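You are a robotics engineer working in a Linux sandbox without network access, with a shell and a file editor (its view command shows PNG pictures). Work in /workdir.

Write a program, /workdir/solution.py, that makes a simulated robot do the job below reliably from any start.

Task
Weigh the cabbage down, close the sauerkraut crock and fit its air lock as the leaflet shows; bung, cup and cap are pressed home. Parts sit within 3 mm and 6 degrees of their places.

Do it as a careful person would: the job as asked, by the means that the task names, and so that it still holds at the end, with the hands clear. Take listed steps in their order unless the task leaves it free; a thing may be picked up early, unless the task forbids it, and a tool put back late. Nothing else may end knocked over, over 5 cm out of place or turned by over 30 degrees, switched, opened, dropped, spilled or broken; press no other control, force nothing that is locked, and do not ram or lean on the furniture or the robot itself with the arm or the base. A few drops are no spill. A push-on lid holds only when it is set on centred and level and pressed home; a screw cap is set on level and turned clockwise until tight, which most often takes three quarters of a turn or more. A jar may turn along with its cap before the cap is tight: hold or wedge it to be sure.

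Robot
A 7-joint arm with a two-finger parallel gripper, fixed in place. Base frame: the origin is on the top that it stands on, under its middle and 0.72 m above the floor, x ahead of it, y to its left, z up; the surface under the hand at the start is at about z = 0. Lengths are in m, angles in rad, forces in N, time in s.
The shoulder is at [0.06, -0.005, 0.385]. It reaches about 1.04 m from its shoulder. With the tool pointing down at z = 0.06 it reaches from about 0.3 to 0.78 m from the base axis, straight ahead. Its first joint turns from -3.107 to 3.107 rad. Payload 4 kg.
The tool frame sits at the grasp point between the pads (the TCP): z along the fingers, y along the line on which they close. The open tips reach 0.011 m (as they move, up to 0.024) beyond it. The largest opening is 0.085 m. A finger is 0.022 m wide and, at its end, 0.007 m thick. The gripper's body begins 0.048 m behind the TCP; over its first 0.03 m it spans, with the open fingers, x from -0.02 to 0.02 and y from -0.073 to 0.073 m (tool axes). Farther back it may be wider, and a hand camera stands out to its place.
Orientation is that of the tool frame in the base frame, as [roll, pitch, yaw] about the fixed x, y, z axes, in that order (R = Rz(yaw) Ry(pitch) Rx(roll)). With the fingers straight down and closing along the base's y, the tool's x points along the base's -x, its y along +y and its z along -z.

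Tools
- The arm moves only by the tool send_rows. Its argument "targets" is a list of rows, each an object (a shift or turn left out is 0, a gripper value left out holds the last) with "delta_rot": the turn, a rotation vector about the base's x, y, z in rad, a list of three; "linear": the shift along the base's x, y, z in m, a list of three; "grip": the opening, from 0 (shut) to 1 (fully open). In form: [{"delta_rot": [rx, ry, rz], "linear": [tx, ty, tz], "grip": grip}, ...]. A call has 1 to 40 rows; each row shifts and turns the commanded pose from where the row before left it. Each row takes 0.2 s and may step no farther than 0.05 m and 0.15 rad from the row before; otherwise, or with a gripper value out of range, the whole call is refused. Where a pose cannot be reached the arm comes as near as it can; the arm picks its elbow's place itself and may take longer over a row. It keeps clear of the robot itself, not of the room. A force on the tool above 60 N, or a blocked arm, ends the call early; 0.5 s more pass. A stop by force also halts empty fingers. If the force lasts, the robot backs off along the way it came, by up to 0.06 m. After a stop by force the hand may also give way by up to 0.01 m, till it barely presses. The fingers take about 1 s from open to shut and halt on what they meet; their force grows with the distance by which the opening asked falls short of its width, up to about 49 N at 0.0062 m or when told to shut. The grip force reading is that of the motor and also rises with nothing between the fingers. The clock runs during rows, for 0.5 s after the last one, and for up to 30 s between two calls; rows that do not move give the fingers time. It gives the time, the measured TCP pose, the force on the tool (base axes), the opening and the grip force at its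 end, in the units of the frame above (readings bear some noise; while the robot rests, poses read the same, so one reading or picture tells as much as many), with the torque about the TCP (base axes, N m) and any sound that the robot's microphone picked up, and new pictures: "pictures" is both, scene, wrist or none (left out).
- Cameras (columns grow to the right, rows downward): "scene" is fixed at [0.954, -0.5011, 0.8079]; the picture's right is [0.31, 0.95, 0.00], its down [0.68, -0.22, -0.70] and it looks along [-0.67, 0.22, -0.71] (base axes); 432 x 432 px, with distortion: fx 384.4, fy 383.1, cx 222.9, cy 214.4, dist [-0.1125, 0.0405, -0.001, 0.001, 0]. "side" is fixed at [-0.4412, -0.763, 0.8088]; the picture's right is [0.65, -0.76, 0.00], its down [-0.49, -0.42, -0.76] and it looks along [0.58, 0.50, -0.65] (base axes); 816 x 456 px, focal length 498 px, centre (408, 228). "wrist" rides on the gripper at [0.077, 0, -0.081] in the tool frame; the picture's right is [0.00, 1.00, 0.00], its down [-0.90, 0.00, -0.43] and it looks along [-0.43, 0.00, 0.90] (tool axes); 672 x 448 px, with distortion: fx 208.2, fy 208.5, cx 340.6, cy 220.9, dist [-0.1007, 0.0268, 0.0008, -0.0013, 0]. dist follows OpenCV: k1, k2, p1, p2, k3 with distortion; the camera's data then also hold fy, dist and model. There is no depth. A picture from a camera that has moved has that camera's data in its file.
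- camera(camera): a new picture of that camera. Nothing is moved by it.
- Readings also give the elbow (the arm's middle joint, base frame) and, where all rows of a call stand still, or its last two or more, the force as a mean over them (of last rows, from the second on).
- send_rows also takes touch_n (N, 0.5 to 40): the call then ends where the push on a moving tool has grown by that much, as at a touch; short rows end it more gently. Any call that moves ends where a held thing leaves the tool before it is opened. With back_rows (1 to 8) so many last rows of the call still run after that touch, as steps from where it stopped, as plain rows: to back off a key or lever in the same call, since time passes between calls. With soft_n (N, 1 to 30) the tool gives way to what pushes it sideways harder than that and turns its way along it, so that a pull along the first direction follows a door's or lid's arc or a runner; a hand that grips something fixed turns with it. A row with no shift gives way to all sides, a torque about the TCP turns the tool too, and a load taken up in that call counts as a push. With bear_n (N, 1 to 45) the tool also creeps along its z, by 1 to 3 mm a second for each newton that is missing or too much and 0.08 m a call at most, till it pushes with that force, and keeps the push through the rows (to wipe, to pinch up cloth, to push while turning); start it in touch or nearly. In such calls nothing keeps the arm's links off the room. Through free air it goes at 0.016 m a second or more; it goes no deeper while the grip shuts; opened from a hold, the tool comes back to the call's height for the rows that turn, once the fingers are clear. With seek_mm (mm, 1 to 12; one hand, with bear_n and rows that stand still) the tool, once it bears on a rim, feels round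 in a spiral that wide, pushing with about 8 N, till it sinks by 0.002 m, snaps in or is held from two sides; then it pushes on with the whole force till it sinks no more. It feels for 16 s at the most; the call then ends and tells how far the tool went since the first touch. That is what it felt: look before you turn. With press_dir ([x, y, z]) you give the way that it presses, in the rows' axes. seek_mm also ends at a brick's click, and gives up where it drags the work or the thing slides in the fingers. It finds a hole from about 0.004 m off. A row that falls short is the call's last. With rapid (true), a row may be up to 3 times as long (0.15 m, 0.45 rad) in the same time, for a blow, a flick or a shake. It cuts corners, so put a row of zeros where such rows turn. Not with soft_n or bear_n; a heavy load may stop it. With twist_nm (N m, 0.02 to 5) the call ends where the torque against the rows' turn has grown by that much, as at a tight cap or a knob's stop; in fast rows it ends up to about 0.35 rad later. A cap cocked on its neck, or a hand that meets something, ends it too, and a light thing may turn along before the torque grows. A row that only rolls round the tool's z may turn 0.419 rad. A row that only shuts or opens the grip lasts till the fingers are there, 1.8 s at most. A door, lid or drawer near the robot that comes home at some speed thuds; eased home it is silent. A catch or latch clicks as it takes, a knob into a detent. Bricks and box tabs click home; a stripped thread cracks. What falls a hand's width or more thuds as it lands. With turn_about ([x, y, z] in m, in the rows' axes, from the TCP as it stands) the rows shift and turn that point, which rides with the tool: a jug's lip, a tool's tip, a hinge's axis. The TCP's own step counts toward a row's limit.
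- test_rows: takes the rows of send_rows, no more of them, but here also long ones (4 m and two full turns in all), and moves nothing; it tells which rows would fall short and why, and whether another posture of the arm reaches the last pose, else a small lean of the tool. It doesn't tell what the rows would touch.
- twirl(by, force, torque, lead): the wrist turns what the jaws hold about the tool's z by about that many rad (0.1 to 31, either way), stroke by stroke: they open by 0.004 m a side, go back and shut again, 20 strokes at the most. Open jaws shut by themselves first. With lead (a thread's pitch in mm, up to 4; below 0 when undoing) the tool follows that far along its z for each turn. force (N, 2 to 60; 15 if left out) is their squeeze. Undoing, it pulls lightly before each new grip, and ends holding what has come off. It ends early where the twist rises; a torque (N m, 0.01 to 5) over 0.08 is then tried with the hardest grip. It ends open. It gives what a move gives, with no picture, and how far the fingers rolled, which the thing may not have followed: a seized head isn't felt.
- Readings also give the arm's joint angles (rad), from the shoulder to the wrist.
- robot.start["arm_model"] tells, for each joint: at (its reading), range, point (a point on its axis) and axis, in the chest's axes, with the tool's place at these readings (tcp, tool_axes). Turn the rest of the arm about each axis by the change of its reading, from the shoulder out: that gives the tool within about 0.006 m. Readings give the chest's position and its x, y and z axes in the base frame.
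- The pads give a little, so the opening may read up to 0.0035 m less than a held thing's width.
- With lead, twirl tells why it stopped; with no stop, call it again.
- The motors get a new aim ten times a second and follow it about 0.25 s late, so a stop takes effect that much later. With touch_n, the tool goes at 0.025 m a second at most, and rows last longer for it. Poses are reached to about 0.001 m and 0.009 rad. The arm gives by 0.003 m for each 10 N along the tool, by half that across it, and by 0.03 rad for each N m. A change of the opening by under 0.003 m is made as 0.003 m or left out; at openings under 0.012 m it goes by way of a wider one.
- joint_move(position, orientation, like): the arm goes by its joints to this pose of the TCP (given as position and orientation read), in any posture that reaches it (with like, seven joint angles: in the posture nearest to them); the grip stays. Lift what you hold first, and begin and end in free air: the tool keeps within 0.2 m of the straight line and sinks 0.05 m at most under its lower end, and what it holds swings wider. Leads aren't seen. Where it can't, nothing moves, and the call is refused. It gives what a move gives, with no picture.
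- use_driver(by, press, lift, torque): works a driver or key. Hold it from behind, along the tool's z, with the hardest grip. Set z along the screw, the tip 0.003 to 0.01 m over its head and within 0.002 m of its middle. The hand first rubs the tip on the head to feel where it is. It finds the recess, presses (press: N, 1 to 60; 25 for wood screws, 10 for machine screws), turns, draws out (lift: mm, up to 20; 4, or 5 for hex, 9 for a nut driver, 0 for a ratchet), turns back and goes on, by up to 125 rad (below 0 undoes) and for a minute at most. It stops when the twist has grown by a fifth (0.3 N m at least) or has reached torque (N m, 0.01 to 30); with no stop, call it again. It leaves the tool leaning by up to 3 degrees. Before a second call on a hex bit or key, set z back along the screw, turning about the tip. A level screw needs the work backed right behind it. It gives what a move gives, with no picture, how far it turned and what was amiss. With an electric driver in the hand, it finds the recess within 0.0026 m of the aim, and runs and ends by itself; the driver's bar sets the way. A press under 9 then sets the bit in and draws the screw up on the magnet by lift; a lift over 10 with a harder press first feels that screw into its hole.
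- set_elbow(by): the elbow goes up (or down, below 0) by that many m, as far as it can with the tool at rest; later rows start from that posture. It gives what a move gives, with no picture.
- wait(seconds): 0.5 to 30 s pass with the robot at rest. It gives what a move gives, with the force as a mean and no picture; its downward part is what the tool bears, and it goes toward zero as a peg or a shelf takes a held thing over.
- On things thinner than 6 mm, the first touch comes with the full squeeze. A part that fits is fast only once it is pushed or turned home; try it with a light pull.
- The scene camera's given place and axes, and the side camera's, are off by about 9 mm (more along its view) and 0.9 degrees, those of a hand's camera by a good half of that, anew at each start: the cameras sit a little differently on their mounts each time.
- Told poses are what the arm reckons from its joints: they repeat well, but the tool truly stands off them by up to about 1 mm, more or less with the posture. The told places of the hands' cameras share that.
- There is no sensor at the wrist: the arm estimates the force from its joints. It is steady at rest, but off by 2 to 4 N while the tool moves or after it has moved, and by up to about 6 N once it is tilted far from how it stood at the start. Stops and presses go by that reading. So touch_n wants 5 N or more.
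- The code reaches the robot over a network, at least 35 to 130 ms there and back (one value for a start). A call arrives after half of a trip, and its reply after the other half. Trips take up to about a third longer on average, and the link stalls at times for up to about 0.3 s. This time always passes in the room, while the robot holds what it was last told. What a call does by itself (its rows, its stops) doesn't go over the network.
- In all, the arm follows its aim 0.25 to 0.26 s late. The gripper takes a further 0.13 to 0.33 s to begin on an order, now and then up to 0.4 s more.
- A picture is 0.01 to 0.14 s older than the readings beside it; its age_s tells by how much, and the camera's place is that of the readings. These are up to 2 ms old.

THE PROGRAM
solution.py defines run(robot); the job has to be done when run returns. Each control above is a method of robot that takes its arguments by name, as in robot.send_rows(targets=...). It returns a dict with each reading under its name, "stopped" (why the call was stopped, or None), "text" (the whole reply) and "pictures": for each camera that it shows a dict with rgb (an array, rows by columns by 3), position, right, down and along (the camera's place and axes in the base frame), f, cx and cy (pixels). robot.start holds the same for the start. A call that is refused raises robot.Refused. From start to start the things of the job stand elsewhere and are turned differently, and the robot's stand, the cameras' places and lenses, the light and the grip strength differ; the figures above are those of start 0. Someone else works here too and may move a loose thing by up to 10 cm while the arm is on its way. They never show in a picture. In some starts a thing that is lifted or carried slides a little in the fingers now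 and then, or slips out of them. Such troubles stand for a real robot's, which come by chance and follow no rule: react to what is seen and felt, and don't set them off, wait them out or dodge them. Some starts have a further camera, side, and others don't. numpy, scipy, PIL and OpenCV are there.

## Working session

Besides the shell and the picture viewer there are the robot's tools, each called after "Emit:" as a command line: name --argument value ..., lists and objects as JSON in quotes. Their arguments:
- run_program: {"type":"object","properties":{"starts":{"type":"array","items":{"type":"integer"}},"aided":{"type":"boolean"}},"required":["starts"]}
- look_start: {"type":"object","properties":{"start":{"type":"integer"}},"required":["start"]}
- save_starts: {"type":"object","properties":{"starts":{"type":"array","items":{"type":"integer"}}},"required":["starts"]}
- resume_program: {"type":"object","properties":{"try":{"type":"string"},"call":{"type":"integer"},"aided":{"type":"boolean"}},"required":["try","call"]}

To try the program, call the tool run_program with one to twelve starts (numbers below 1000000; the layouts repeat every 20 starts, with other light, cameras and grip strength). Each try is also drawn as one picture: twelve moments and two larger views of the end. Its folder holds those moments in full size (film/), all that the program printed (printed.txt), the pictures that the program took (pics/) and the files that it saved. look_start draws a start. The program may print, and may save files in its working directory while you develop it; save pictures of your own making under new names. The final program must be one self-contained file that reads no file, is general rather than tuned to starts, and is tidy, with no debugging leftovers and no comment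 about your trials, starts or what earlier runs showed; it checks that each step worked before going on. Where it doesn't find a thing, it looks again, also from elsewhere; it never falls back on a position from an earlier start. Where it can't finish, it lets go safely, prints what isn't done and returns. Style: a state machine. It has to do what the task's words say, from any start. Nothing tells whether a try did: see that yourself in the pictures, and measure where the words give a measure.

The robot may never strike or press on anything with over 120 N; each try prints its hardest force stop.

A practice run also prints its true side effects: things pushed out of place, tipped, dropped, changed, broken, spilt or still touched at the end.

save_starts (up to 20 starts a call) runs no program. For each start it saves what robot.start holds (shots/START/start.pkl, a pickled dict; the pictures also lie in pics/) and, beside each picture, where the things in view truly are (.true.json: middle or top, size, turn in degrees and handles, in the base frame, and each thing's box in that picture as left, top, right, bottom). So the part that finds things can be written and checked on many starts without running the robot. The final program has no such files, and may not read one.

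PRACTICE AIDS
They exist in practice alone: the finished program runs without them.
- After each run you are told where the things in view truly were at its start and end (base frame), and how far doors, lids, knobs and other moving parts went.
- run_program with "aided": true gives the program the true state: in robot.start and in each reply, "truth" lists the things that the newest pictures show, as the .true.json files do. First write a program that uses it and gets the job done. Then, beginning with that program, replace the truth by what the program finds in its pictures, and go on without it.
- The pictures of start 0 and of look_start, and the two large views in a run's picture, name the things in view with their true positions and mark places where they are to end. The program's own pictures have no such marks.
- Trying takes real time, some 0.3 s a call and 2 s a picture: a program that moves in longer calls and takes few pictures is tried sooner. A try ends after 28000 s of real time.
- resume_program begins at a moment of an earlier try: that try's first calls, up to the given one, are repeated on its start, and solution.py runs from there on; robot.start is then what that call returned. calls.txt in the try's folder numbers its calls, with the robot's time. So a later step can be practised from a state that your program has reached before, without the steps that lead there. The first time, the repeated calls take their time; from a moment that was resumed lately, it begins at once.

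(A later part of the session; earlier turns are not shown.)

```bash
cd /workdir && cat src/s2*.py src/s3*.py
```

```text
# --------------------------------------------------------------------------
# The things of the job. Own frames: origin under the axis, z up; sizes in mm.
# --------------------------------------------------------------------------

@dataclass(frozen=True)
class Looks:
    """How a thing stands out. Colours are logarithms: (brightness, red/green, green/blue)."""
    contrast: tuple     # the direction in which its colour differs from its surroundings
    level: float        # the height at which it is compared
    inner: float        # a radius that lies on the thing
    outer: float        # a radius that lies beside it
    least: tuple        # bounds of its colour
    most: tuple
    support: float      # the share of its edges that must be seen

    def admits(self, colours):
        return np.all((colours > self.least) & (colours < self.most), axis=-1)


@dataclass(frozen=True)
class Handling:
    """How a part is held and where it goes."""
    pinch: tuple        # the point that is taken between the pads
    depth: float        # how far the finger tips reach past that point
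    widths: dict        # the part's width there, by the side that the camera is on, degrees
    squeeze: float      # how far the opening asked falls short of that width
    leans: tuple        # angles of the fingers to the part's axis that allow fitting it, degrees
    seat: float         # its foot's height over the foot of the crock, or of the lid if it goes on that
    entry: float        # how far it slides down into its seat
    slack: float        # how far above its seat it may be let go
    rim: float = 0      # the height on the seated part at which the finger tips meet a rim
    release: float = 14  # how much wider than the part the fingers may open in its seat
    pressed: bool = False


@dataclass(frozen=True, eq=False)
class Kind:
    name: str
    shape: Shape
    looks: Looks = None
    handling: Handling = None
    round: bool = True
    lying: tuple = ()   # its tilts when it lies on its side, degrees


def crock_shape():
    body = Lathe([(0, 0), (64, 0), (72, 50), (73.5, 110), (75.5, 155), (71.8, 155),
                  (71.8, 149.3), (60.3, 150), (60.3, 98), (0, 98)])
    outer = np.array([(72, 24.7), (81.8, 22.7), (89.1, 17.9), (92, 9.5)])
    inner = np.array([(72, 16.4), (79.7, 14.7), (82.6, 12.8), (83.7, 9.5)])
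    handle = np.vstack([outer * (1, -1), outer[::-1], inner, inner[::-1] * (1, -1)])
    return Shape([body, Prism(handle, 116.3, 117.7), Prism(-handle, 116.3, 117.7)], 6)


def pads_shape():
    layers = [sorted((side * inner, side * outer)) for side in (-1, 1)
              for inner, outer in ((42.5, 44.3), (44.3, 49.3))]
    return Shape([box(-11, 11, *layer, -26.5, 7.3) for layer in layers], 2)


SLIGHT_LEANS = (0, -8, 8, -16, 16)

PADS = Kind("open finger pads", pads_shape(), round=False)
BOARD = Kind("board", Shape([box(-430, 430, -165, 165, 0, 12)], 20), round=False)
STAND = Kind(
    "wooden stand", Shape([Lathe([(5, 0), (15, 0), (15, 21), (5, 21)])], 2.5),
    Looks((0, 1, 1), 18, 9, 25, (4.3, 0.1, 0.18), (5.7, 0.5, 0.7), 0.35))
CROCK = Kind(
    "crock", crock_shape(),
    Looks((1, 0, 1), 152, 64, 80, (4.7, -0.1, -0.05), (5.7, 0.25, 0.5), 0.3), round=False)
DISC = Kind(
    "pressing disc", Shape([Lathe([(0, 0), (57.5, 0), (57.5, 8), (11, 8), (11, 46), (0, 46)])], 4),
    Looks((1, 1, 1), 8, 48, 67, (4.4, 0.05, 0.1), (5.6, 0.5, 0.65), 0.4),
    Handling((0, 0, 34), 13, {0: 22}, 9, SLIGHT_LEANS, 98, 57, 9))
WEIGHT = Kind(
    "half weight",
    Shape([Prism(arc(55.9, 1.5, 36) + arc(13.9, 1.5, 10)[::-1], 0, 19.8), box(-19.4, 19.4, 28.5, 39.5, 20, 37.4)], 4),
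    Looks((-0.3, -1, -1), 20, 15, 48, (3.3, -0.2, -0.2), (5.4, 0.2, 0.28), 0.4),
    Handling((0, 34, 33), 10.5, {0: 12, 90: 39, 180: 12, 270: 39}, 12, SLIGHT_LEANS, 106, 49, 9, release=7),
    round=False)
GASKET = Kind(
    "gasket", Shape([Lathe([(61, 0), (69.4, 0), (69.4, 10), (61, 10)])], 6),
    Looks((0, 1, 0), 7, 65, 80, (4.0, 0.2, -0.1), (5.6, 1.1, 0.4), 0.4),
    Handling((0, 65.2, 6.5), 4.8, {0: 8, 180: 8}, 8, (0,), 150, 5, 5, rim=5))
LID = Kind(
    "lid",
    Shape([Lathe([(54, 0), (58, 0), (58, 9), (74, 9), (74, 14), (19.4, 20), (19.4, 48),
                  (11.8, 48), (11.8, 9), (54, 9)])], 4),
    Looks((-0.5, 1, 0), 14, 63, 85, (3.7, 0.15, -0.05), (5.2, 0.7, 0.45), 0.35),
    Handling((0, 0, 39), 13, {0: 39}, 9, SLIGHT_LEANS, 151, 9, 3))
BUNG = Kind(
    "bung", Shape([Lathe([(4.2, 0), (10.2, 0), (10.6, 14), (15.9, 14), (15.5, 26), (4.4, 26)])], 2),
    Looks((1, -0.5, -1), 20, 9, 26, (4.7, -0.15, -0.15), (5.7, 0.15, 0.18), 0.45),
    Handling((0, 0, 21), 5, {0: 32}, 15, SLIGHT_LEANS, 34, 14, 6, pressed=True), lying=(67, 90))
CUP = Kind(
    "air lock cup",
    Shape([Lathe([(0, 0), (2.6, 0), (3.5, 2), (3.9, 20), (16.8, 20), (16.8, 50), (19.8, 50), (19.8, 53), (16.8, 53),
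                  (16.4, 60.3), (15, 60.3), (15, 23), (3.6, 23), (3.6, 64), (0, 64)])], 2.5),
    Looks((1, 0, 0.5), 20, 9, 38, (4.6, -0.15, -0.05), (5.7, 0.2, 0.55), 0.3),
    Handling((0, 0, 35), 11, {0: 34}, 6, (-90, -80, -100), 40, 20, 6, pressed=True), lying=(86,))
BELL = Kind(
    "air lock bell",
    Shape([Lathe([(0, 34), (10.3, 34), (10.3, 0), (12.4, 0), (12.9, 2), (12.9, 34), (12.1, 36), (0, 36)])], 2),
    Looks((0, -0.5, -0.5), 22, 5, 28, (3.8, -1.2, -0.7), (5.7, -0.12, -0.03), 0.45),
    Handling((0, 0, 27), 5, {0: 26}, 4, SLIGHT_LEANS, 70, 34, 7, rim=31), lying=(90,))
CAP = Kind(
    "air lock cap",
    Shape([Lathe([(0, 18), (17.7, 18), (17.7, 0), (20.3, 0), (20.3, 17.8), (19.3, 20), (0, 20)])], 2.5),
    Looks((0, 0.4, 0), 14, 8, 32, (3.6, 0.6, -0.3), (5.5, 2.0, 0.3), 0.45),
    Handling((0, 0, 13), 8, {0: 41}, 5, SLIGHT_LEANS, 93, 13, 5, pressed=True), lying=(90,))

LEAFLET_ORDER = (DISC, WEIGHT, WEIGHT, GASKET, LID, BUNG, CUP, BELL, CAP)
AIR_LOCK = (BUNG, CUP, BELL, CAP)
LOOK_ALIKES = (BUNG, CUP, STAND)
BOARD_TOP = BOARD.shape.height


@dataclass(eq=False)
class Thing:
    kind: Kind
    pose: np.ndarray
    support: float = 0.0    # the share of its expected edges that the pictures show
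    evidence: float = 0.0   # edge length seen less edge length missed, in pixels

    @property
    def middle(self):
        return apply(self.pose, self.kind.shape.middle)

    def hides(self, points, eye):
        back = inverse(self.pose)
        return self.kind.shape.hides(apply(back, points), apply(back, eye))


# --------------------------------------------------------------------------
# The hand's own shape (tool frame)
# --------------------------------------------------------------------------

FULL_GAP = 0.085


def tip_reach(gap):
    """How far the finger tips reach past the TCP; they swing on links as they close."""
    return np.sqrt(0.05715 ** 2 - (gap / 2 - 0.006) ** 2) - 0.0334


def finger_blocks(gap):
    """The corners of convex blocks that enclose the fingers, their links and the palm."""
    tip, half = tip_reach(gap), gap / 2
    profiles = [
        (0.011, [(half, tip), (half + 0.0075, tip), (half + 0.013, tip - 0.013),
                 (half + 0.013, tip - 0.04), (half, tip - 0.04)]),
        (0.02, [(half, tip - 0.038), (half + 0.013, tip - 0.038), (half + 0.033, tip - 0.045),
                (0.064 + 0.12 * gap, -0.062), (0.005, -0.062)]),
        (0.0375, [(0, -0.06), (0.04, -0.06), (0.04, -0.07), (0, -0.07)])]
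    return [np.array([(x, side * y, z) for x in (-width, width) for y, z in profile])
            for width, profile in profiles for side in (-1, 1)]


# --------------------------------------------------------------------------
# Vision: the shapes' edges are fitted to the edges in the wrist camera's pictures
# --------------------------------------------------------------------------

# How far a fit may move a thing: shifts along x, y, z and turns about them.
FIXED = np.full(6, 1e-7)
LEVEL = np.array([0.02, 0.02, 0.02, 1e-7, 1e-7, 0.3])
ON_FLOOR = np.array([0.02, 0.02, 1e-7, 1e-7, 1e-7, 0.3])
FREE = np.array([0.02, 0.02, 0.02, 0.3, 0.3, 0.3])
IN_FINGERS = np.array([3 * MM, 0.3 * MM, 3 * MM, 0.3 * DEG, 5 * DEG, 0.3 * DEG])    # in tool axes
ALONG_FINGERS = IN_FINGERS * (0.02, 1, 1, 1, 0.2, 1)


class Mount:
    """How the wrist camera truly sits, relative to its told pose."""

    def __init__(self):
        self.error = np.eye(4)


def sample(image, pixels, method=cv2.INTER_LINEAR):
    return cv2.remap(image, np.clip(pixels, -9, 9999).astype(np.float32), None, method)


class View:
    """One picture of the wrist camera."""

    def __init__(self, picture, tool, gap, mount):
        self.picture, self.tool, self.gap, self.mount = picture, tool, gap, mount
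        axes = np.column_stack([picture["right"], picture["down"], picture["along"]])
        self.told = pose_at(picture["position"], Rotation.from_matrix(axes).as_matrix())
        rgb = cv2.GaussianBlur(np.asarray(picture["rgb"], np.float32), (0, 0), 0.7)
        logs = np.log(rgb + 10)
        self.colour = np.dstack([logs.mean(2), logs[..., 0] - logs[..., 1], logs[..., 1] - logs[..., 2]])
        lab = cv2.cvtColor(rgb / 255, cv2.COLOR_RGB2Lab)
        self.slopes = gx, gy = cv2.Scharr(lab, -1, 1, 0) / 32, cv2.Scharr(lab, -1, 0, 1) / 32
        xx, yy, xy = (gx * gx).sum(2), (gy * gy).sum(2), (gx * gy).sum(2)
        self.faintest = max(0.9, 1.7 * float(np.sqrt(np.median(xx + yy))))
        self.grain = np.dstack([xx - yy, 2 * xy]) / (xx + yy + 2 * self.faintest ** 2)[..., None]
        self.blurred = {}
        hand = np.zeros(rgb.shape[:2], np.uint8)
        for block in finger_blocks(gap):
            cv2.fillConvexPoly(hand, cv2.convexHull(self.project(apply(tool, block)).astype(np.int32)), 1)
        hand[np.flatnonzero(hand[:, round(picture["cx"])]).max():] = 1
        self.open = 1 - cv2.dilate(hand, np.ones((5, 5), np.uint8))

    @property
    def camera(self):
        return self.told @ self.mount.error

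    @property
    def eye(self):
        return self.camera[:3, 3]

    def project(self, points):
        picture = self.picture
        local = apply(inverse(self.camera).astype(points.dtype), points)
        depth = np.maximum(local[..., 2], 0.005)
        x, y = local[..., 0] / depth, local[..., 1] / depth
        k1, k2, p1, p2, k3 = map(float, picture.get("dist", np.zeros(5)))
        r2 = x * x + y * y
        gain = 1 + r2 * (k1 + r2 * (k2 + r2 * k3)) + 2 * (p1 * y + p2 * x)
        return np.stack([picture["f"] * (x * gain + p2 * r2) + picture["cx"],
                         picture.get("fy", picture["f"]) * (y * gain + p1 * r2) + picture["cy"]], axis=-1)

    def shows(self, points, screens=()):
        """Which points lie in the picture and behind neither the hand nor the screening things."""
        seen = sample(self.open, self.project(points)[None], cv2.INTER_NEAREST)[0] > 0
        for screen in screens:
            seen[seen] = ~screen.hides(points[seen], self.eye)
        return seen

    def expected_edges(self, thing, screens):
        """A thing's visible edge points, with their pixels, picture normals and pixel lengths."""
        shape = thing.kind.shape
        pose = self.tool @ thing.pose if thing.kind is PADS else thing.pose
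        points, tangents = shape.edges(apply(inverse(pose), self.eye))
        points, tangents = apply(pose, points), tangents @ pose[:3, :3].T
        if thing.kind is not PADS and len(points):
            seen = self.shows(points, screens)
            points, tangents = points[seen], tangents[seen]
        pixels = self.project(points)
        along = self.project(points + tangents * shape.step / 2) - self.project(points - tangents * shape.step / 2)
        return points, pixels, unit(along)[:, ::-1] * (1, -1), np.linalg.norm(along, axis=1)

    def nearest_edges(self, pixels, normals, reach):
        """The distance along each normal to the likeliest edge; infinite where there is none."""
        offsets = around(reach + 0.5, 0.5)
        places = pixels[:, None] + normals[:, None] * offsets[:, None]
        gx, gy = (sample(slope, places, cv2.INTER_CUBIC) for slope in self.slopes)
        nx, ny = normals.T[..., None, None]
        across = np.linalg.norm(gx * nx + gy * ny, axis=-1)
        along = np.linalg.norm(gx * ny - gy * nx, axis=-1)[:, 1:-1]
        before, here, after = across[:, :-2], across[:, 1:-1], across[:, 2:]
        peaks = (here > before) & (here >= after) & (here > self.faintest) & (here > 1.6 * along)
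        merit = peaks * here / (here + 5) * np.exp(-(1.3 * offsets[1:-1] / reach) ** 2)
        exact = offsets[1:-1] + 0.25 * (before - after) / np.minimum(before - 2 * here + after, -1e-6)
        return np.where(peaks.any(1), exact[np.arange(len(pixels)), merit.argmax(1)], np.inf)

    def agreement(self, thing, shifts, step, screens):
        """For each shift of a thing, how well the picture's edges run along its own."""
        points, _, normals, lengths = self.expected_edges(thing, screens)
        if not len(points):
            return np.zeros(len(shifts))
        blur = max(1, round(0.4 * step * np.median(lengths) / thing.kind.shape.step))
        if blur not in self.blurred:
            self.blurred[blur] = (cv2.GaussianBlur(self.grain, (0, 0), 0.8 * blur)
                                  - 0.6 * cv2.GaussianBlur(self.grain, (0, 0), 3 + 2 * blur))
        grain = sample(self.blurred[blur], self.project((points + shifts[:, None]).astype(np.float32)))
        nx, ny = normals.T
        wanted = np.column_stack([nx * nx - ny * ny, 2 * nx * ny]) * lengths[:, None]
        return grain.reshape(len(shifts), -1) @ wanted.ravel() / np.sqrt(lengths.sum())

    def constraints(self, thing, reach, screens):
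        """Weighted equations 'pull . (shift of point) = miss' for the thing's edge points."""
        points, pixels, normals, _ = self.expected_edges(thing, screens)
        misses = self.nearest_edges(pixels, normals, reach) if len(points) else np.zeros(0)
        found = np.isfinite(misses)
        points, pixels, normals, misses = points[found], pixels[found], normals[found], misses[found]
        pulls = ((self.project(points + 1e-5 * np.eye(3)[:, None]) - pixels) * normals).sum(-1).T / 1e-5
        weights = 1 / np.sqrt(1 + (4 * misses / reach) ** 2) / reach
        return points, pulls * weights[:, None], misses * weights


def scan(thing, views, shifts, step, screens=()):
    """The best of the shifts for a thing, as (score, shifted thing)."""
    scores = sum(view.agreement(thing, shifts, step, screens) for view in views)
    return scores.max(), Thing(thing.kind, shifted(thing.pose, shifts[scores.argmax()]))


def best_of(scored, count):
    return [thing for _, thing in sorted(scored, key=lambda pair: -pair[0])[:count]]


def evidence_for(thing):
    return thing.evidence


def adjust(things, freedoms, views, reaches, screens=(), axes=np.eye(3), mount_freedom=FIXED):
    """Moves the things, and the camera on its mount, until their edges match the pictures."""
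    scales = np.concatenate([*freedoms, mount_freedom])
    moved = np.zeros(len(scales))
    for reach in reaches:
        normal, right = np.eye(len(scales)), -moved
        for (index, thing), view in itertools.product(enumerate(things), views):
            others = [screen for screen in screens if screen is not thing]
            points, pulls, misses = view.constraints(thing, reach, others)
            rows = np.zeros((len(points), len(things) + 1, 2, 3))
            rows[:, index] = np.stack([pulls, np.cross(points - thing.middle, pulls)], axis=1) @ axes
            rows[:, -1] = -np.stack([pulls, np.cross(points - view.eye, pulls)], axis=1) @ view.camera[:3, :3]
            rows = rows.reshape(len(points), len(scales)) * scales
            normal, right = normal + rows.T @ rows, right + rows.T @ misses
        step = np.linalg.solve(normal, right)
        moved = moved + step
        *steps, (shift, spin) = (step * scales).reshape(-1, 2, 3)
        views[0].mount.error = views[0].mount.error @ pose_at(shift, turn(spin))
        for thing, (shift, spin) in zip(things, steps):
            thing.pose = shifted(turned(thing.pose, axes @ spin, thing.middle), axes @ shift)


def rate(thing, views, screens=()):
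    """Notes in the thing how well the pictures bear it out."""
    seen = expected = 0.0
    for view in views:
        _, pixels, normals, lengths = view.expected_edges(thing, screens)
        if len(pixels):
            apart = pixels[:, None] - pixels
            across = np.abs((apart * normals[:, None]).sum(-1))
            along = np.abs((apart[..., ::-1] * (1, -1) * normals[:, None]).sum(-1))
            lengths = lengths / ((across < 1.5) & (along <= lengths[:, None] / 2)).sum(1)
            seen += lengths @ np.exp(-(view.nearest_edges(pixels, normals, 2) / 1.1) ** 4)
            expected += lengths.sum()
    thing.support = seen / (expected + 20)
    thing.evidence = seen - 0.5 * (expected - seen)
    return thing


def fit(thing, views, freedom, screens=(), reaches=(5, 4, 3, 2, 2), axes=np.eye(3)):
    fitted = Thing(thing.kind, thing.pose)
    adjust([fitted], [freedom], views, reaches, screens, axes)
    return rate(fitted, views, screens)


def track(thing, views, freedom, screens):
    """The thing fitted afresh, where it was or a little to one side."""
    step = 1.5 * MM
    shifts = grid(around(15 * MM, step), around(15 * MM, step), [0]).reshape(-1, 3)
    guesses = thing, scan(thing, views, shifts, step, screens)[1]
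    return max((fit(guess, views, freedom, screens, (3, 3, 2, 2)) for guess in guesses), key=evidence_for)


def levelled(thing):
    """The thing set exactly upright, or exactly upside down if that is nearer."""
    axis = thing.pose[:3, 2]
    sine = np.cross(axis, Z * np.sign(axis[2]))
    return Thing(thing.kind, turned(thing.pose, unit(sine) * np.arcsin(np.linalg.norm(sine)), thing.middle))


def has_its_colour(thing, views, screens=()):
    looks = thing.kind.looks
    centre = thing.middle + (looks.level * MM - thing.kind.shape.middle[2]) * thing.pose[:3, 2]
    ring = np.array([heading(angle) for angle in np.arange(0, 360, 15) * DEG]) * looks.inner * MM
    ring = centre + (ring if thing.kind.lying else ring @ thing.pose[:3, :3].T)
    votes = []
    for view in views:
        points = ring[view.shows(ring, screens)]
        if len(points) > 4:
            colour = np.median(sample(view.colour, view.project(points)[None])[0], axis=0)
            votes.append(looks.admits(colour))
    return sum(votes) >= max(1, len(votes) / 2)


def spots(kind, views, low, high, floor, count):
    """Places between two corners where a patch of the kind's size and colour stands out."""
    looks, cell = kind.looks, 3 * MM
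    rim = round(looks.outer * MM / cell) + 1
    xs, ys = (np.arange(low[i] - rim * cell, high[i] + rim * cell, cell) for i in (0, 1))
    places = grid(xs, ys, [floor + looks.level * MM])[:, :, 0]
    inside = places[rim:-rim, rim:-rim]

    def ring(image, radius):
        steps = [rim + np.round(heading(angle)[:2] * radius * MM / cell).astype(int)
                 for angle in np.arange(0, 360, 22.5) * DEG]
        return np.array([image[i:i + inside.shape[0], j:j + inside.shape[1]] for i, j in steps])

    total, weights = 0.0, 0.05
    for view in views:
        pixels = view.project(places)
        colour = cv2.GaussianBlur(sample(view.colour, pixels), (0, 0), 0.8)
        shade = colour @ np.float32(looks.contrast)
        contrast = np.tanh((ring(shade, looks.inner) - ring(shade, looks.outer)) / 0.25)
        shown = sample(view.open, pixels, cv2.INTER_NEAREST)
        shown = ring(shown, looks.inner) * ring(shown, looks.outer) * unit(view.eye - inside)[..., 2] ** 4
        total = total + shown * np.where(ring(looks.admits(colour), looks.inner), contrast, 0)
        weights = weights + shown
    contrasts = total / weights
    score = cv2.GaussianBlur(contrasts.mean(0) - 0.5 * contrasts.std(0), (0, 0), 1)
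    peaks = (score == ndimage.maximum_filter(score, 13)) & (score > 0.03)
    return inside[peaks][np.argsort(-score[peaks])[:count]] * (1, 1, 0) + floor * Z


def attitudes(kind, askew):
    """The orientations from which the search for a thing sets out."""
    spins = [np.eye(3)] if kind.round else [turn(Z * angle * DEG) for angle in range(0, 360, 10)]
    if kind.lying:
        tilts = [(0, 0), (180, 0), *itertools.product(kind.lying, range(0, 360, 15)),
                 *itertools.product([30, 150], range(0, 360, 45))]
    else:
        tilts = [(0, 0), *itertools.product([10, 22] if askew else [], range(0, 360, 45))]
    return [turn(heading(towards * DEG) * angle * DEG) @ spin for angle, towards in tilts for spin in spins]


def standing_at(kind, spot, axes):
    """The pose of a thing that rests on a spot in the given orientation."""
    lowest = (kind.shape.points @ axes[2]).min()
    return pose_at(spot - (axes @ kind.shape.middle) * (1, 1, 0) - lowest * Z, axes)


def recognise(kind, spot, views, screens, askew):
    """The pose near a spot in which a thing of the kind explains the pictures best."""
    views = sorted(views, key=lambda view: -unit(view.eye - spot)[2])[:3]
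    step, span = (3 * MM, 12 * MM) if kind.lying else (4 * MM, 28 * MM)
    heights = around(12 * MM, 6 * MM) - 3 * MM if kind.lying or askew else [0]
    shifts = grid(around(span, step), around(span, step), heights).reshape(-1, 3)
    guesses = [scan(Thing(kind, standing_at(kind, spot, axes)), views[:2], shifts, step, screens)
               for axes in attitudes(kind, askew)]
    freedom = FREE if kind.lying or askew else LEVEL
    best = max((fit(guess, views, freedom, screens) for guess in best_of(guesses, 4)), key=evidence_for)
    return both_ways(best, views, screens)[0] if kind.lying else best


def both_ways(thing, views, screens):
    """The thing fitted as it is and turned end for end, the likelier first."""
    other_way = Thing(thing.kind, turned(thing.pose, thing.pose[:3, 0] * np.pi, thing.middle))
    return sorted((fit(guess, views, FREE, screens) for guess in (thing, other_way)), key=evidence_for)[::-1]


def identify(kind, spot, views, screens, askew=False):
    """The thing of this kind at a spot, or None if the pictures show something else there."""
    def plausible(thing):
        return thing.support > thing.kind.looks.support and has_its_colour(thing, views, screens)

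    thing = recognise(kind, spot, views, screens, askew)
    if not plausible(thing):
        return None
    for other in LOOK_ALIKES if kind in LOOK_ALIKES else ():
        if other is not kind:
            rival = recognise(other, spot, views, screens, False)
            if rival.evidence > thing.evidence and plausible(rival):
                return None
    return thing


def detect(kind, views, low, high, screens=(), count=1, tries=6):
    """Up to count things of a kind on the board or table between two corners, the likeliest first."""
    found = []
    for spot in spots(kind, views, low, high, BOARD_TOP, tries):
        thing = identify(kind, spot, views, screens)
        if thing:
            found = distinct(found + [thing])
            if len(found) >= count and found[count - 1].support > kind.looks.support + 0.2:
                break
    return found[:count]


def distinct(things):
    kept = []
    for thing in sorted(things, key=lambda thing: -thing.support):
        if all(np.linalg.norm(thing.middle - other.middle) > 0.04 for other in kept):
            kept.append(thing)
    return kept


def find_in_fingers(expected, width, view):
    """A held part as the picture shows it; its pose is the expected one unless it has clearly slid or turned."""
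    kind, axes, step = expected.kind, view.tool[:3, :3], 1.5 * MM
    squash = view.tool @ np.diag([1, min(1, (view.gap + 1.5 * MM) / width), 1, 1]) @ inverse(view.tool)
    squashed = squash @ expected.pose
    shifts = grid(around(12 * MM, step), [0], around(18 * MM, step)).reshape(-1, 3) @ axes.T
    pinch = apply(squashed, np.array(kind.handling.pinch) * MM)
    guesses = [scan(Thing(kind, turned(squashed, axes[:, 1] * angle, pinch)), [view], shifts, step)
               for angle in around(40 * DEG, 4 * DEG)]
    _, slid = scan(Thing(kind, squashed), [view], around(18 * MM, step)[:, None] * axes[:, 2], step)
    seen = fit(slid, [view], ALONG_FINGERS, (), (3, 2, 2), axes)
    for guess in Thing(kind, squashed), *best_of(guesses, 3):
        other = fit(guess, [view], IN_FINGERS, (), (4, 3, 2, 2), axes)
        if other.support > seen.support + 0.07 and other.evidence > seen.evidence:
            seen = other
    moves = apply(seen.pose, kind.shape.points) - apply(squashed, kind.shape.points)
    visible_move = np.linalg.norm(np.cross(moves, unit(expected.middle - view.eye)), axis=1).mean()
    seen.pose = inverse(squash) @ seen.pose if visible_move > 1.5 * MM else expected.pose
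    return seen


def find_board(views, crock):
    """The board under the crock; all along its edge it is lighter and less red than the table."""
    shape, step = BOARD.shape, 5 * MM
    on_top = shape.points[:, 2] == BOARD_TOP
    inward = np.cross(Z, shape.tangents[on_top])
    sides = shape.points[on_top] + step * np.array([inward, -inward])
    places = level(crock.middle) + grid(around(0.2, step), around(0.13, step), [0]).reshape(-1, 1, 3)
    shades = [view.colour @ np.float32((0.5, -2, 0)) for view in views]
    guesses = []
    for axes in (turn(Z * angle) for angle in around(7 * DEG, DEG)):
        inner, outer = (places + (sides @ axes.T)[:, None]).astype(np.float32)
        scores = 0
        for view, shade in zip(views, shades):
            inside, outside = view.project(inner), view.project(outer)
            contrast = np.tanh((sample(shade, inside) - sample(shade, outside)) / 0.2)
            scores = scores + (contrast * sample(view.open, outside, cv2.INTER_NEAREST)).sum(1)
        guesses.append((scores.max(), Thing(BOARD, pose_at(places[scores.argmax(), 0], axes))))
    return max((fit(guess, views, ON_FLOOR, [crock]) for guess in best_of(guesses, 2)), key=evidence_for)


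def calibrate_on_pads(views):
    """Finds the camera's place on the hand from where the open finger pads appear."""
    step = 1.5 * MM
    shifts = grid(*[around(12 * MM, step)] * 3).reshape(-1, 3)
    pads = Thing(PADS, np.eye(4))
    scores = sum(view.agreement(pads, shifts @ view.camera[:3, :3].T, step, ()) for view in views)
    views[0].mount.error = views[0].mount.error @ pose_at(-shifts[scores.argmax()])
    adjust([pads], [FIXED], views, (3, 2, 2), mount_freedom=FREE * (1, 1, 1, 0, 0, 0.03))


def calibrate_on_things(things, views, screens):
    """Refines the camera's place and aim, and the things' poses, over views from several sides."""
    adjust([Thing(PADS, np.eye(4)), *things], [FIXED] + [LEVEL] * len(things), views, (4, 3, 3, 2, 2, 2),
           screens, mount_freedom=np.repeat([5 * MM, 1 * DEG], 3))
```

```bash
cd /workdir && cat src/s4*.py src/s5*.py
```

```text
# --------------------------------------------------------------------------
# Room to move in
# --------------------------------------------------------------------------

CAMERA_PLACE = np.array([0.077, 0, -0.081])
TALLEST_LOOSE_PART = BOARD_TOP + LID.shape.height


@cache
def hand_points(gap_mm):
    """Points on the fingers, the gripper's body, the cameras and the wrist (tool frame)."""
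    blocks = finger_blocks(gap_mm * MM)
    blocks.append(grid((0.04, 0.095), (-0.025, 0.025), (-0.11, -0.07)).reshape(-1, 3))
    blocks.append(grid((0.03, 0.08), (-0.05, 0.05), (-0.21, -0.14)).reshape(-1, 3))
    lines = [spaced(start, end, 9 * MM) for block in blocks for start, end in itertools.combinations(block, 2)]
    rings = [0.052 * heading(angle * DEG) - back * Z
             for angle in range(0, 360, 12) for back in np.arange(0.075, 0.38, 0.02)]
    return np.vstack([*blocks, *lines, rings])


class Terrain:
    """A height map of the known things, with the space behind the board kept clear."""

    CELL = 2 * MM
    LOW, HIGH = np.array([-0.6, -0.8]), np.array([0.9, 0.4])

    def __init__(self, things):
        x, y = np.moveaxis(grid(*(np.arange(self.LOW[i], self.HIGH[i], self.CELL) for i in (0, 1))), -1, 0)
        leaflet_and_sill = np.clip(1.3 * (y + 0.1), 0, 0.42)
        robot_foot = 0.11 * ((np.abs(x) < 0.17) & (y > -0.14))
        worktop = 0.42 * (x < -0.42)
        self.height = np.maximum.reduce([leaflet_and_sill, robot_foot, worktop]).astype(np.float32)
        for thing in things:
            skin = apply(thing.pose, thing.kind.shape.skin)
            np.maximum.at(self.height, self.cells(skin), skin[:, 2].astype(np.float32))
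        self.widened = {}

    def cells(self, points):
        index = ((points[..., :2] - self.LOW) / self.CELL + 0.5).astype(int)
        return tuple(np.moveaxis(np.clip(index, 0, np.array(self.height.shape) - 1), -1, 0))

    def clearance(self, points, margin):
        """The least height of the points over everything within the margin to their sides."""
        if margin not in self.widened:
            size = 2 * round(margin / self.CELL) + 1
            self.widened[margin] = cv2.dilate(self.height, cv2.getStructuringElement(cv2.MORPH_ELLIPSE, (size, size)))
        return (points[:, 2] - self.widened[margin][self.cells(points)]).min()

    def crowding(self, points):
        """A cost that grows as things stand closer to the points; infinite if they are in the way."""
        for margin, cost in ((14 * MM, 0), (8 * MM, 0.4), (4 * MM, 1.2), (2 * MM, 3)):
            if self.clearance(points, margin) > 0.5 * MM:
                return cost
        return np.inf

    def headway(self, points):
        """How far the points must rise to travel safely."""
        return max(0, 0.02 - self.clearance(points, 22 * MM), TALLEST_LOOSE_PART + 0.012 - points[:, 2].min())

    def free_spots(self, near, count):
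        """Roomy places on the board in easy reach, the best first."""
        bare = ndimage.binary_closing(np.abs(self.height - BOARD_TOP) < 3 * MM)
        places = grid(np.arange(-0.3, 0.6, 0.02), np.arange(-0.5, -0.1, 0.02), [BOARD_TOP]).reshape(-1, 3)
        room = ndimage.distance_transform_edt(bare, self.CELL)[self.cells(places)]
        merit = (np.minimum(room, 0.09) - 0.05 * np.linalg.norm(places - near, axis=1)
                 - 0.25 * np.abs(np.linalg.norm(places - SHOULDER * (1, 1, 0), axis=1) - 0.46))
        best = []
        for place in places[np.argsort(-merit)]:
            if len(best) < count and all(np.linalg.norm(place - other) > 0.1 for other in best):
                best.append(place)
        return best


# --------------------------------------------------------------------------
# The arm
# --------------------------------------------------------------------------

SHOULDER = np.array([0.06, 0, 0.385])
UPPER_ARM, FOREARM, HAND = 0.4208, 0.3143, 0.3095
JOINT_LIMITS = np.array([3.05, 2.2, 3.05, 2.53, 3.05, 2.04, 3.05])
JOINT_MARGINS = np.array([0.1, 0.1, 0.1, 0.012, 0.2, 0.12, 0.2])
TRAVEL_LEAN = 20 * DEG
MOST_BEARING = 45


class Trouble(Exception):
    """A step did not go as planned."""


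def wrapped(angles):
    return (angles + np.pi) % (2 * np.pi) - np.pi


def zyz_angles(axes):
    """Both sets of turns about z, y and z that give the axes."""
    first, second = bearing(axes[:, 2]), np.arccos(np.clip(axes[2, 2], -1, 1))
    third = bearing((turn(-Y * second) @ turn(-Z * first) @ axes)[:, 0])
    return np.array([first, second, third]), wrapped(np.array([first + np.pi, -second, third + np.pi]))


def lean_of(tool):
    """The level rotation vector that leans the fingers from straight down to where they point."""
    return unit(np.cross(-Z, tool[:3, 2])) * (np.pi - tilt(tool))


def postures(tool):
    """The (cost, joint angles) of the elbow-up postures that reach a tool pose."""
    wrist = tool[:3, 3] - HAND * tool[:3, 2] - SHOULDER
    span = np.linalg.norm(wrist)
    if not 0.2 < span < UPPER_ARM + FOREARM - 0.012:
        return
    bend = np.arccos((span ** 2 - UPPER_ARM ** 2 - FOREARM ** 2) / (2 * UPPER_ARM * FOREARM))
    pitch = np.arccos(wrist[2] / span) - np.arctan2(FOREARM * np.sin(bend), UPPER_ARM + FOREARM * np.cos(bend))
    swivels = around(45 * DEG, 15 * DEG) if np.pi - tilt(tool) > TRAVEL_LEAN + DEG else [0]
    for swivel in swivels:
        upper = turn(unit(wrist) * swivel) @ turn(Z * bearing(wrist)) @ turn(Y * pitch)
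        shoulder = min(zyz_angles(upper), key=lambda angles: abs(angles[2])) * (1, 1, -1)
        for angles in zyz_angles((upper @ turn(Y * bend)).T @ tool[:3, :3] * (-1, -1, 1)):
            joints = np.array([*shoulder, bend, *angles * (-1, 1, -1)])
            spare = JOINT_LIMITS - np.abs(joints)
            if np.all(spare > JOINT_MARGINS):
                cramped = np.maximum(0, 0.5 - spare[4:]).sum() + max(0, 0.25 - joints[5])
                yield 1.5 * swivel ** 2 + 0.3 * joints[4] ** 2 + 0.02 * joints[6] ** 2 + 2 * cramped, joints


def strain(tool):
    """The cost of the easiest posture for a tool pose; infinite if it is out of reach."""
    return min((cost for cost, _ in postures(tool)), default=np.inf)


def straightened(tool):
    """The tool pose with its lean cut down to the one that the hand travels with."""
    lean = lean_of(tool)
    return turned(tool, -unit(lean) * max(0, np.linalg.norm(lean) - TRAVEL_LEAN), tool[:3, 3])


def way_between(start, end):
    """Poses along a straight line; the hand turns the way round that its last joint allows."""
    def coordinates(tool):
        lean, outward = lean_of(tool), bearing(tool[:3, 3] - HAND * tool[:3, 2] - SHOULDER)
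        return np.array([*tool[:3, 3], *lean, outward + wrapped(bearing(turn(-lean) @ tool[:3, 0]) - outward)])

    first, last = coordinates(start), coordinates(end)
    count = int(max(np.linalg.norm((last - first)[:3]) / 0.03, np.linalg.norm((last - first)[3:]) / 0.13)) + 2
    return [turned(pointing_down(row[:3], row[6]), row[3:6], row[:3]) for row in np.linspace(first, last, count)]


class Arm:
    """Moves the robot, and raises Trouble when a move is cut short or the held part is lost."""

    def __init__(self, robot):
        self.robot, self.reading = robot, robot.start
        self.mount = Mount()
        self.terrain = Terrain([])
        self.held = None    # the part in the fingers, posed in the tool frame
        self.lost = None    # a part that has slipped out, posed where that happened
        self.asked_gap = FULL_GAP
        self.snapped = False

    @property
    def pose(self):
        return pose_at(self.reading["position"], Rotation.from_euler("xyz", self.reading["orientation"]).as_matrix())

    @property
    def gap(self):
        return self.reading["finger_gap"]

    @property
    def push(self):
        return self.reading["wrist_force"][2]

    @property
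    def gripping(self):
        return self.gap > self.asked_gap + 0.4 * MM and self.reading["finger_force"] > 3

    def note(self, reading):
        self.reading = reading
        self.snapped |= any(sound in str(reading.get("heard")) for sound in ("snap", "click"))
        if self.held and not self.gripping:
            self.reading = self.robot.wait(seconds=0.5)
        if self.held and not self.gripping:
            self.lost, self.held = Thing(self.held.kind, self.pose @ self.held.pose), None
            raise Trouble(f"the {self.lost.kind.name} slipped out of the fingers")

    def send(self, rows, **options):
        self.note(self.robot.send_rows(targets=rows, **options))

    def outline(self, tool):
        """Points on the hand and the held part, with the tool at a pose."""
        points = hand_points(round(self.gap / MM))
        if self.held:
            points = np.vstack([points, apply(self.held.pose, self.held.kind.shape.points)])
        return apply(tool, points)

    def headway(self, tool):
        return self.terrain.headway(self.outline(tool))

    def look(self):
        self.send([{}], pictures="wrist")
        return View(self.reading["pictures"]["wrist"], self.pose, self.gap, self.mount)

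    def grip(self, gap):
        self.held, self.asked_gap = None, np.clip(gap, 0, FULL_GAP)
        if abs(self.gap - self.asked_gap) > 0.5 * MM:
            self.send([{"grip": float(self.asked_gap / FULL_GAP)}, {}, {}])

    def follow(self, poses, step=0.04, **options):
        """Goes straight from pose to pose; tells whether it got to the end without a stop."""
        rows = []
        for start, end in itertools.pairwise([self.pose, *poses]):
            shift, spin = end[:3, 3] - start[:3, 3], turn_between(start, end)
            count = int(max(np.linalg.norm(shift) / step, np.linalg.norm(spin) / 0.145)) + 1
            rows += [{"linear": (shift / count).tolist(), "delta_rot": (spin / count).tolist()}] * count
        for first in range(0, len(rows), 40):
            self.send(rows[first:first + 40], **options)
            if self.reading["stopped"]:
                return False
        return True

    def is_at(self, tool):
        return (np.linalg.norm(tool[:3, 3] - self.pose[:3, 3]) < 5 * MM
                and np.linalg.norm(turn_between(self.pose, tool)) < 2.5 * DEG)

    def settle(self, tool):
        """Trims away the small error that a move leaves."""
        for _ in range(4):
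            error = np.linalg.norm((tool[:3, 3] - self.pose[:3, 3]) * (1, 1, 0.35))
            if error < 0.55 * MM and np.linalg.norm(turn_between(self.pose, tool)) < 0.7 * DEG or self.push > 5:
                return
            self.follow([blend(self.pose, tool, 0.7)], 5 * MM)

    def lower(self, tool, step=4.5 * MM):
        """Moves to a pose unless the hand touches something first; tells whether it did."""
        return not self.follow([tool], step, touch_n=8)

    def land(self, tool, overshoot):
        """Lowers the hand, slowly at the last, to where it should touch; tells whether it touched."""
        above = shifted(tool, 5 * MM * Z)
        if self.pose[2, 3] > above[2, 3] + 2 * MM:
            if self.lower(above):
                return True
            self.settle(above)
        return self.lower(shifted(tool, -overshoot * Z), 2 * MM)

    def rise(self, height):
        if height > 2 * MM:
            self.follow([shifted(self.pose, Z * height)], 0.025)

    def nudge(self, place):
        """Lifts what is gripped just off its seat and sets it down with the TCP over a place close by."""
        lifted = shifted(self.pose, 4 * MM * Z)
        over = shifted(lifted, level(place - lifted[:3, 3]))
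        self.follow([lifted, lifted, over], 2 * MM)
        self.settle(over)
        self.lower(shifted(over, -10 * MM * Z), 2 * MM)

    def bear(self, force, **options):
        """Pushes down with a force, then takes the push off again."""
        self.send([{}] * 6, bear_n=min(force, MOST_BEARING), press_dir=[0, 0, -1], **options)
        if force > MOST_BEARING:
            self.spring(force)
        self.unload()

    def spring(self, force):
        """Changes the downward push to a force by way of the arm's own give."""
        give = (0.14 + 0.14 * self.pose[2, 2] ** 2) * MM
        self.send([{"linear": [0, 0, float(give * (self.push - force))]}])

    def unload(self):
        for _ in range(5):
            if self.push > 6:
                self.spring(2)

    def move_joints(self, tool, like):
        """Goes to a pose in the posture nearest to the given one, if the arm finds a way."""
        axes = tool[:3, :3]
        yaw = bearing(axes[:, 0])
        rest = turn(-Z * yaw) @ axes
        angles = np.array([np.arctan2(-rest[1, 2], rest[1, 1]), np.arctan2(-rest[2, 0], rest[0, 0]), yaw])
        try:
            self.note(self.robot.joint_move(position=tool[:3, 3].tolist(), orientation=angles.tolist(),
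                                            like=like.tolist()))
        except self.robot.Refused:
            pass

    def swing(self, tool):
        """Turns the hand about the TCP, high enough and in stages, into the easiest posture."""
        start = self.pose
        shares = np.linspace(0, 1, int(np.linalg.norm(turn_between(start, tool)) / (36 * DEG)) + 2)
        lift = max(self.headway(blend(start, tool, share)) for share in shares) + 0.015
        self.rise(lift)
        start, tool = shifted(start, Z * lift), shifted(tool, Z * lift)
        first = np.array(self.reading["joint angles"])
        _, last = min(postures(tool), key=lambda option: option[0], default=(0, first))
        for share in shares[1:]:
            self.move_joints(blend(start, tool, share), first + share * (last - first))
            if self.reading["stopped"]:
                break
        if not self.is_at(tool):
            raise Trouble("the arm could not swing the hand round")

    def travel(self, target):
        """Goes over everything in the way to a pose, or to the lowest safe pose above it."""
        if self.headway(self.pose) > 0.015:
            self.rise(self.headway(self.pose))
        if np.pi - tilt(self.pose) > TRAVEL_LEAN + 3 * DEG or self.twisted():
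            self.swing(straightened(self.pose))
        way = way_between(self.pose, straightened(target))
        heights = np.array([tool[2, 3] + self.headway(tool) for tool in way])
        last = heights[-1]
        heights = np.minimum(np.maximum.accumulate(heights), np.maximum.accumulate(heights[::-1])[::-1])
        apart = np.abs(np.arange(len(way))[:, None] - np.arange(len(way)))
        heights = (heights - 0.035 * np.maximum(apart - 1, 0)).max(1)
        poses = [shifted(tool, Z * (height - tool[2, 3])) for tool, height in zip(way + way[-1:], [*heights, last])]
        if not self.follow([poses[0], *poses[:-1], *poses[-2:]], 0.048) or not self.is_at(poses[-1]):
            raise Trouble("the arm did not get where it was sent")
        if np.pi - tilt(target) > TRAVEL_LEAN:
            self.swing(pose_at(poses[-1][:3, 3], target[:3, :3]))

    def twisted(self):
        """Whether elbow or wrist have wandered far from the easiest posture."""
        joints = np.array(self.reading["joint angles"])
        _, easiest = min(postures(self.pose), key=lambda option: option[0], default=(0, joints))
        return np.abs(joints - easiest)[[1, 4, 5, 6]].max() > 0.8


# --------------------------------------------------------------------------
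# Choosing grasps and viewpoints
# --------------------------------------------------------------------------

FINGER_ROOM = 14 * MM
STEEPEST_PICK = 62 * DEG
COST_OF_A_REST = 2


@dataclass
class Transfer:
    """One pick and place of a part."""
    cost: float
    grasp: np.ndarray = None    # the tool's pose in the part's frame
    width: float = None         # the part's width between the pads
    start: np.ndarray = None    # the part's pose when it is taken
    goal: np.ndarray = None     # and when it is let go
    final: bool = False         # whether that is its seat, not a rest on the board


def grasp_of(kind, lean, side):
    """The tool's pose in the part's frame, and the part's width between the pads."""
    handling = kind.handling
    width, depth, pinch = handling.widths[side] * MM, handling.depth * MM, np.array(handling.pinch) * MM
    axes = turn(Z * side * DEG) @ turn(Y * lean * DEG) @ np.diag([1.0, -1, -1])
    if abs(lean) > 100:     # the part may be standing on its head
        pinch[2] = min(pinch[2], kind.shape.height - 2 * MM - np.abs(axes[2]) @ (11 * MM, 0, depth))
    return pose_at(pinch - (tip_reach(width) - depth) * axes[:, 2], axes), width


def spun(kind, pose):
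    """The poses of a part that differ only by a turn about its own axis."""
    if not kind.round:
        return [pose]
    level = bearing(pose[2, :3]) if np.sin(tilt(pose)) > 0.05 else 0
    return [pose @ pose_at(axes=turn(Z * (level + angle * DEG))) for angle in range(0, 360, 15)]


def finger_room(tool, width, floor, terrain):
    """The (cost, extra opening) with which the fingers can get down round a part that rests at a height."""
    for cost, room in ((0, FINGER_ROOM), (3, FINGER_ROOM / 2)):
        points = hand_points(round((width + room) / MM))
        cost += terrain.crowding(apply(tool, points))
        if cost < np.inf:
            return cost, room
    by_touch = 8 if apply(tool, points)[:, 2].min() > floor else np.inf
    return by_touch + body_room(tool, width, terrain), room


def body_room(tool, width, terrain):
    points = hand_points(round((width + FINGER_ROOM) / MM))
    return terrain.crowding(apply(tool, points[points[:, 2] < -0.065]))


def best_spin(kind, pose, grasp, width, terrain, whim, seated=False):
    """The (cost, part pose) at which the hand is best off with a grasp; seats have room for the fingers."""
    floor = apply(pose, kind.shape.points)[:, 2].min()
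    best = np.inf, pose
    for option in spun(kind, pose):
        tool = option @ grasp
        lean = 0 if seated else np.pi - tilt(tool)
        cost = lean ** 2 + 2 * abs(tool[2, 1]) + whim()
        if lean < STEEPEST_PICK and cost < best[0]:
            cost += body_room(tool, width, terrain) if seated else finger_room(tool, width, floor, terrain)[0]
            if cost < best[0]:
                cost += (strain(tool) + strain(shifted(tool, 0.08 * Z))) / 2
                best = min(best, (cost, option), key=lambda pair: pair[0])
    return best


def rests(kind, spot):
    """The poses in which a part can be left on the board at a spot."""
    tilts = [] if kind is CUP else [np.eye(3)]
    tilts += [turn(heading(towards * DEG) * angle * DEG) for angle in kind.lying for towards in range(0, 360, 45)]
    if not kind.round:
        tilts += [turn(Z * angle * DEG) for angle in (90, 180, 270)]
    return [standing_at(kind, spot, axes) for axes in tilts]


def plan_transfer(part, seat, terrain, whim):
    """The way straight to the seat or else the first of up to two rests that turn the part over."""
    kind = part.kind
    fitting = list(itertools.product(kind.handling.leans, kind.handling.widths))
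    turning = fitting + [(lean, 0) for lean in range(-170, 181, 10)
                         if kind.lying and (kind is not CUP or abs(lean) >= 80)]
    poses = [part.pose, seat]

    @cache
    def stance(index, hold):
        return best_spin(kind, poses[index], *grasp_of(kind, *hold), terrain, whim, seated=index == 1)

    @cache
    def transfer(start, end):
        costs = {hold: stance(start, hold)[0] + stance(end, hold)[0] + 0.4 * (hold[1] % 180 > 0)
                 for hold in (fitting if end == 1 else turning) if stance(start, hold)[0] < np.inf}
        if not costs:
            return Transfer(np.inf)
        hold = min(costs, key=costs.get)
        return Transfer(costs[hold], *grasp_of(kind, *hold), stance(start, hold)[1], stance(end, hold)[1], end == 1)

    least, best = transfer(0, 1).cost, transfer(0, 1)
    for spot in terrain.free_spots(part.middle, 2) if least > COST_OF_A_REST else ():
        stops = range(len(poses), len(poses) + len(rests(kind, spot)))
        poses += rests(kind, spot)
        finish = {stop: transfer(stop, 1).cost for stop in stops}
        for stop in stops:
            onward = min(finish[stop], *(COST_OF_A_REST + transfer(stop, other).cost + finish[other] for other in stops))
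            cost = transfer(0, stop).cost + COST_OF_A_REST + onward
            if cost < least:
                least, best = cost, transfer(0, stop)
    if least == np.inf:
        raise Trouble(f"there is no way to take hold of the {kind.name} as it lies")
    return best


def plan_rest(arm, whim):
    """A pose in which the held part can be put down on the board."""
    kind, grasp = arm.held.kind, inverse(arm.held.pose)
    for spot in arm.terrain.free_spots(arm.pose[:3, 3], 3):
        cost, goal = min((best_spin(kind, rest, grasp, arm.gap, arm.terrain, whim) for rest in rests(kind, spot)),
                         key=lambda pair: pair[0])
        if cost < np.inf:
            return goal
    raise Trouble(f"there is no room to put the {kind.name} down")


def vantages(place, radius, arm, screens, whim):
    """The (cost, tool pose) of the ways to look closely at a place."""
    ring = place + radius * np.array([heading(angle * DEG) for angle in range(0, 360, 30)])
    outward = bearing(place - SHOULDER)
    beyond_reach = max(0, sideways(place, SHOULDER) - 0.69)
    for angle, back in itertools.product(around(150 * DEG, 30 * DEG), (0, 0.03, 0.06)):
        over = place + (0.05 + 0.3 * radius) * Z + back * heading(outward + angle)
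        tool = turned(pointing_down(over, outward + angle), heading(outward - np.pi / 2) * beyond_reach / HAND, place)
        lift = arm.headway(tool)
        tool = shifted(tool, lift * Z)
        hidden = sum(screen.hides(ring, apply(tool, CAMERA_PLACE)).mean() for screen in screens)
        yield 10 * (lift + back) + 4 * hidden + strain(tool) + whim(), tool


def from_two_sides(options, start):
    """The two vantages, about a third of a turn apart, that cost least."""
    def apart(first, second):
        return abs(turn_between(first, second)[2])

    pairs = [(cost + other_cost + 0.05 * apart(start, first), first, second)
             for (cost, first), (other_cost, second) in itertools.permutations(options, 2)
             if 100 * DEG < apart(first, second) < 140 * DEG]
    return min(pairs, key=lambda pair: pair[0])[1:]


def end_on(options, thing):
    """The vantage that best shows one end of a thing."""
    def merit(option):
        return 8 * abs(unit(apply(option[1], CAMERA_PLACE) - thing.middle) @ thing.pose[:3, 2]) - option[0]

    return max(options, key=merit)[1]
```

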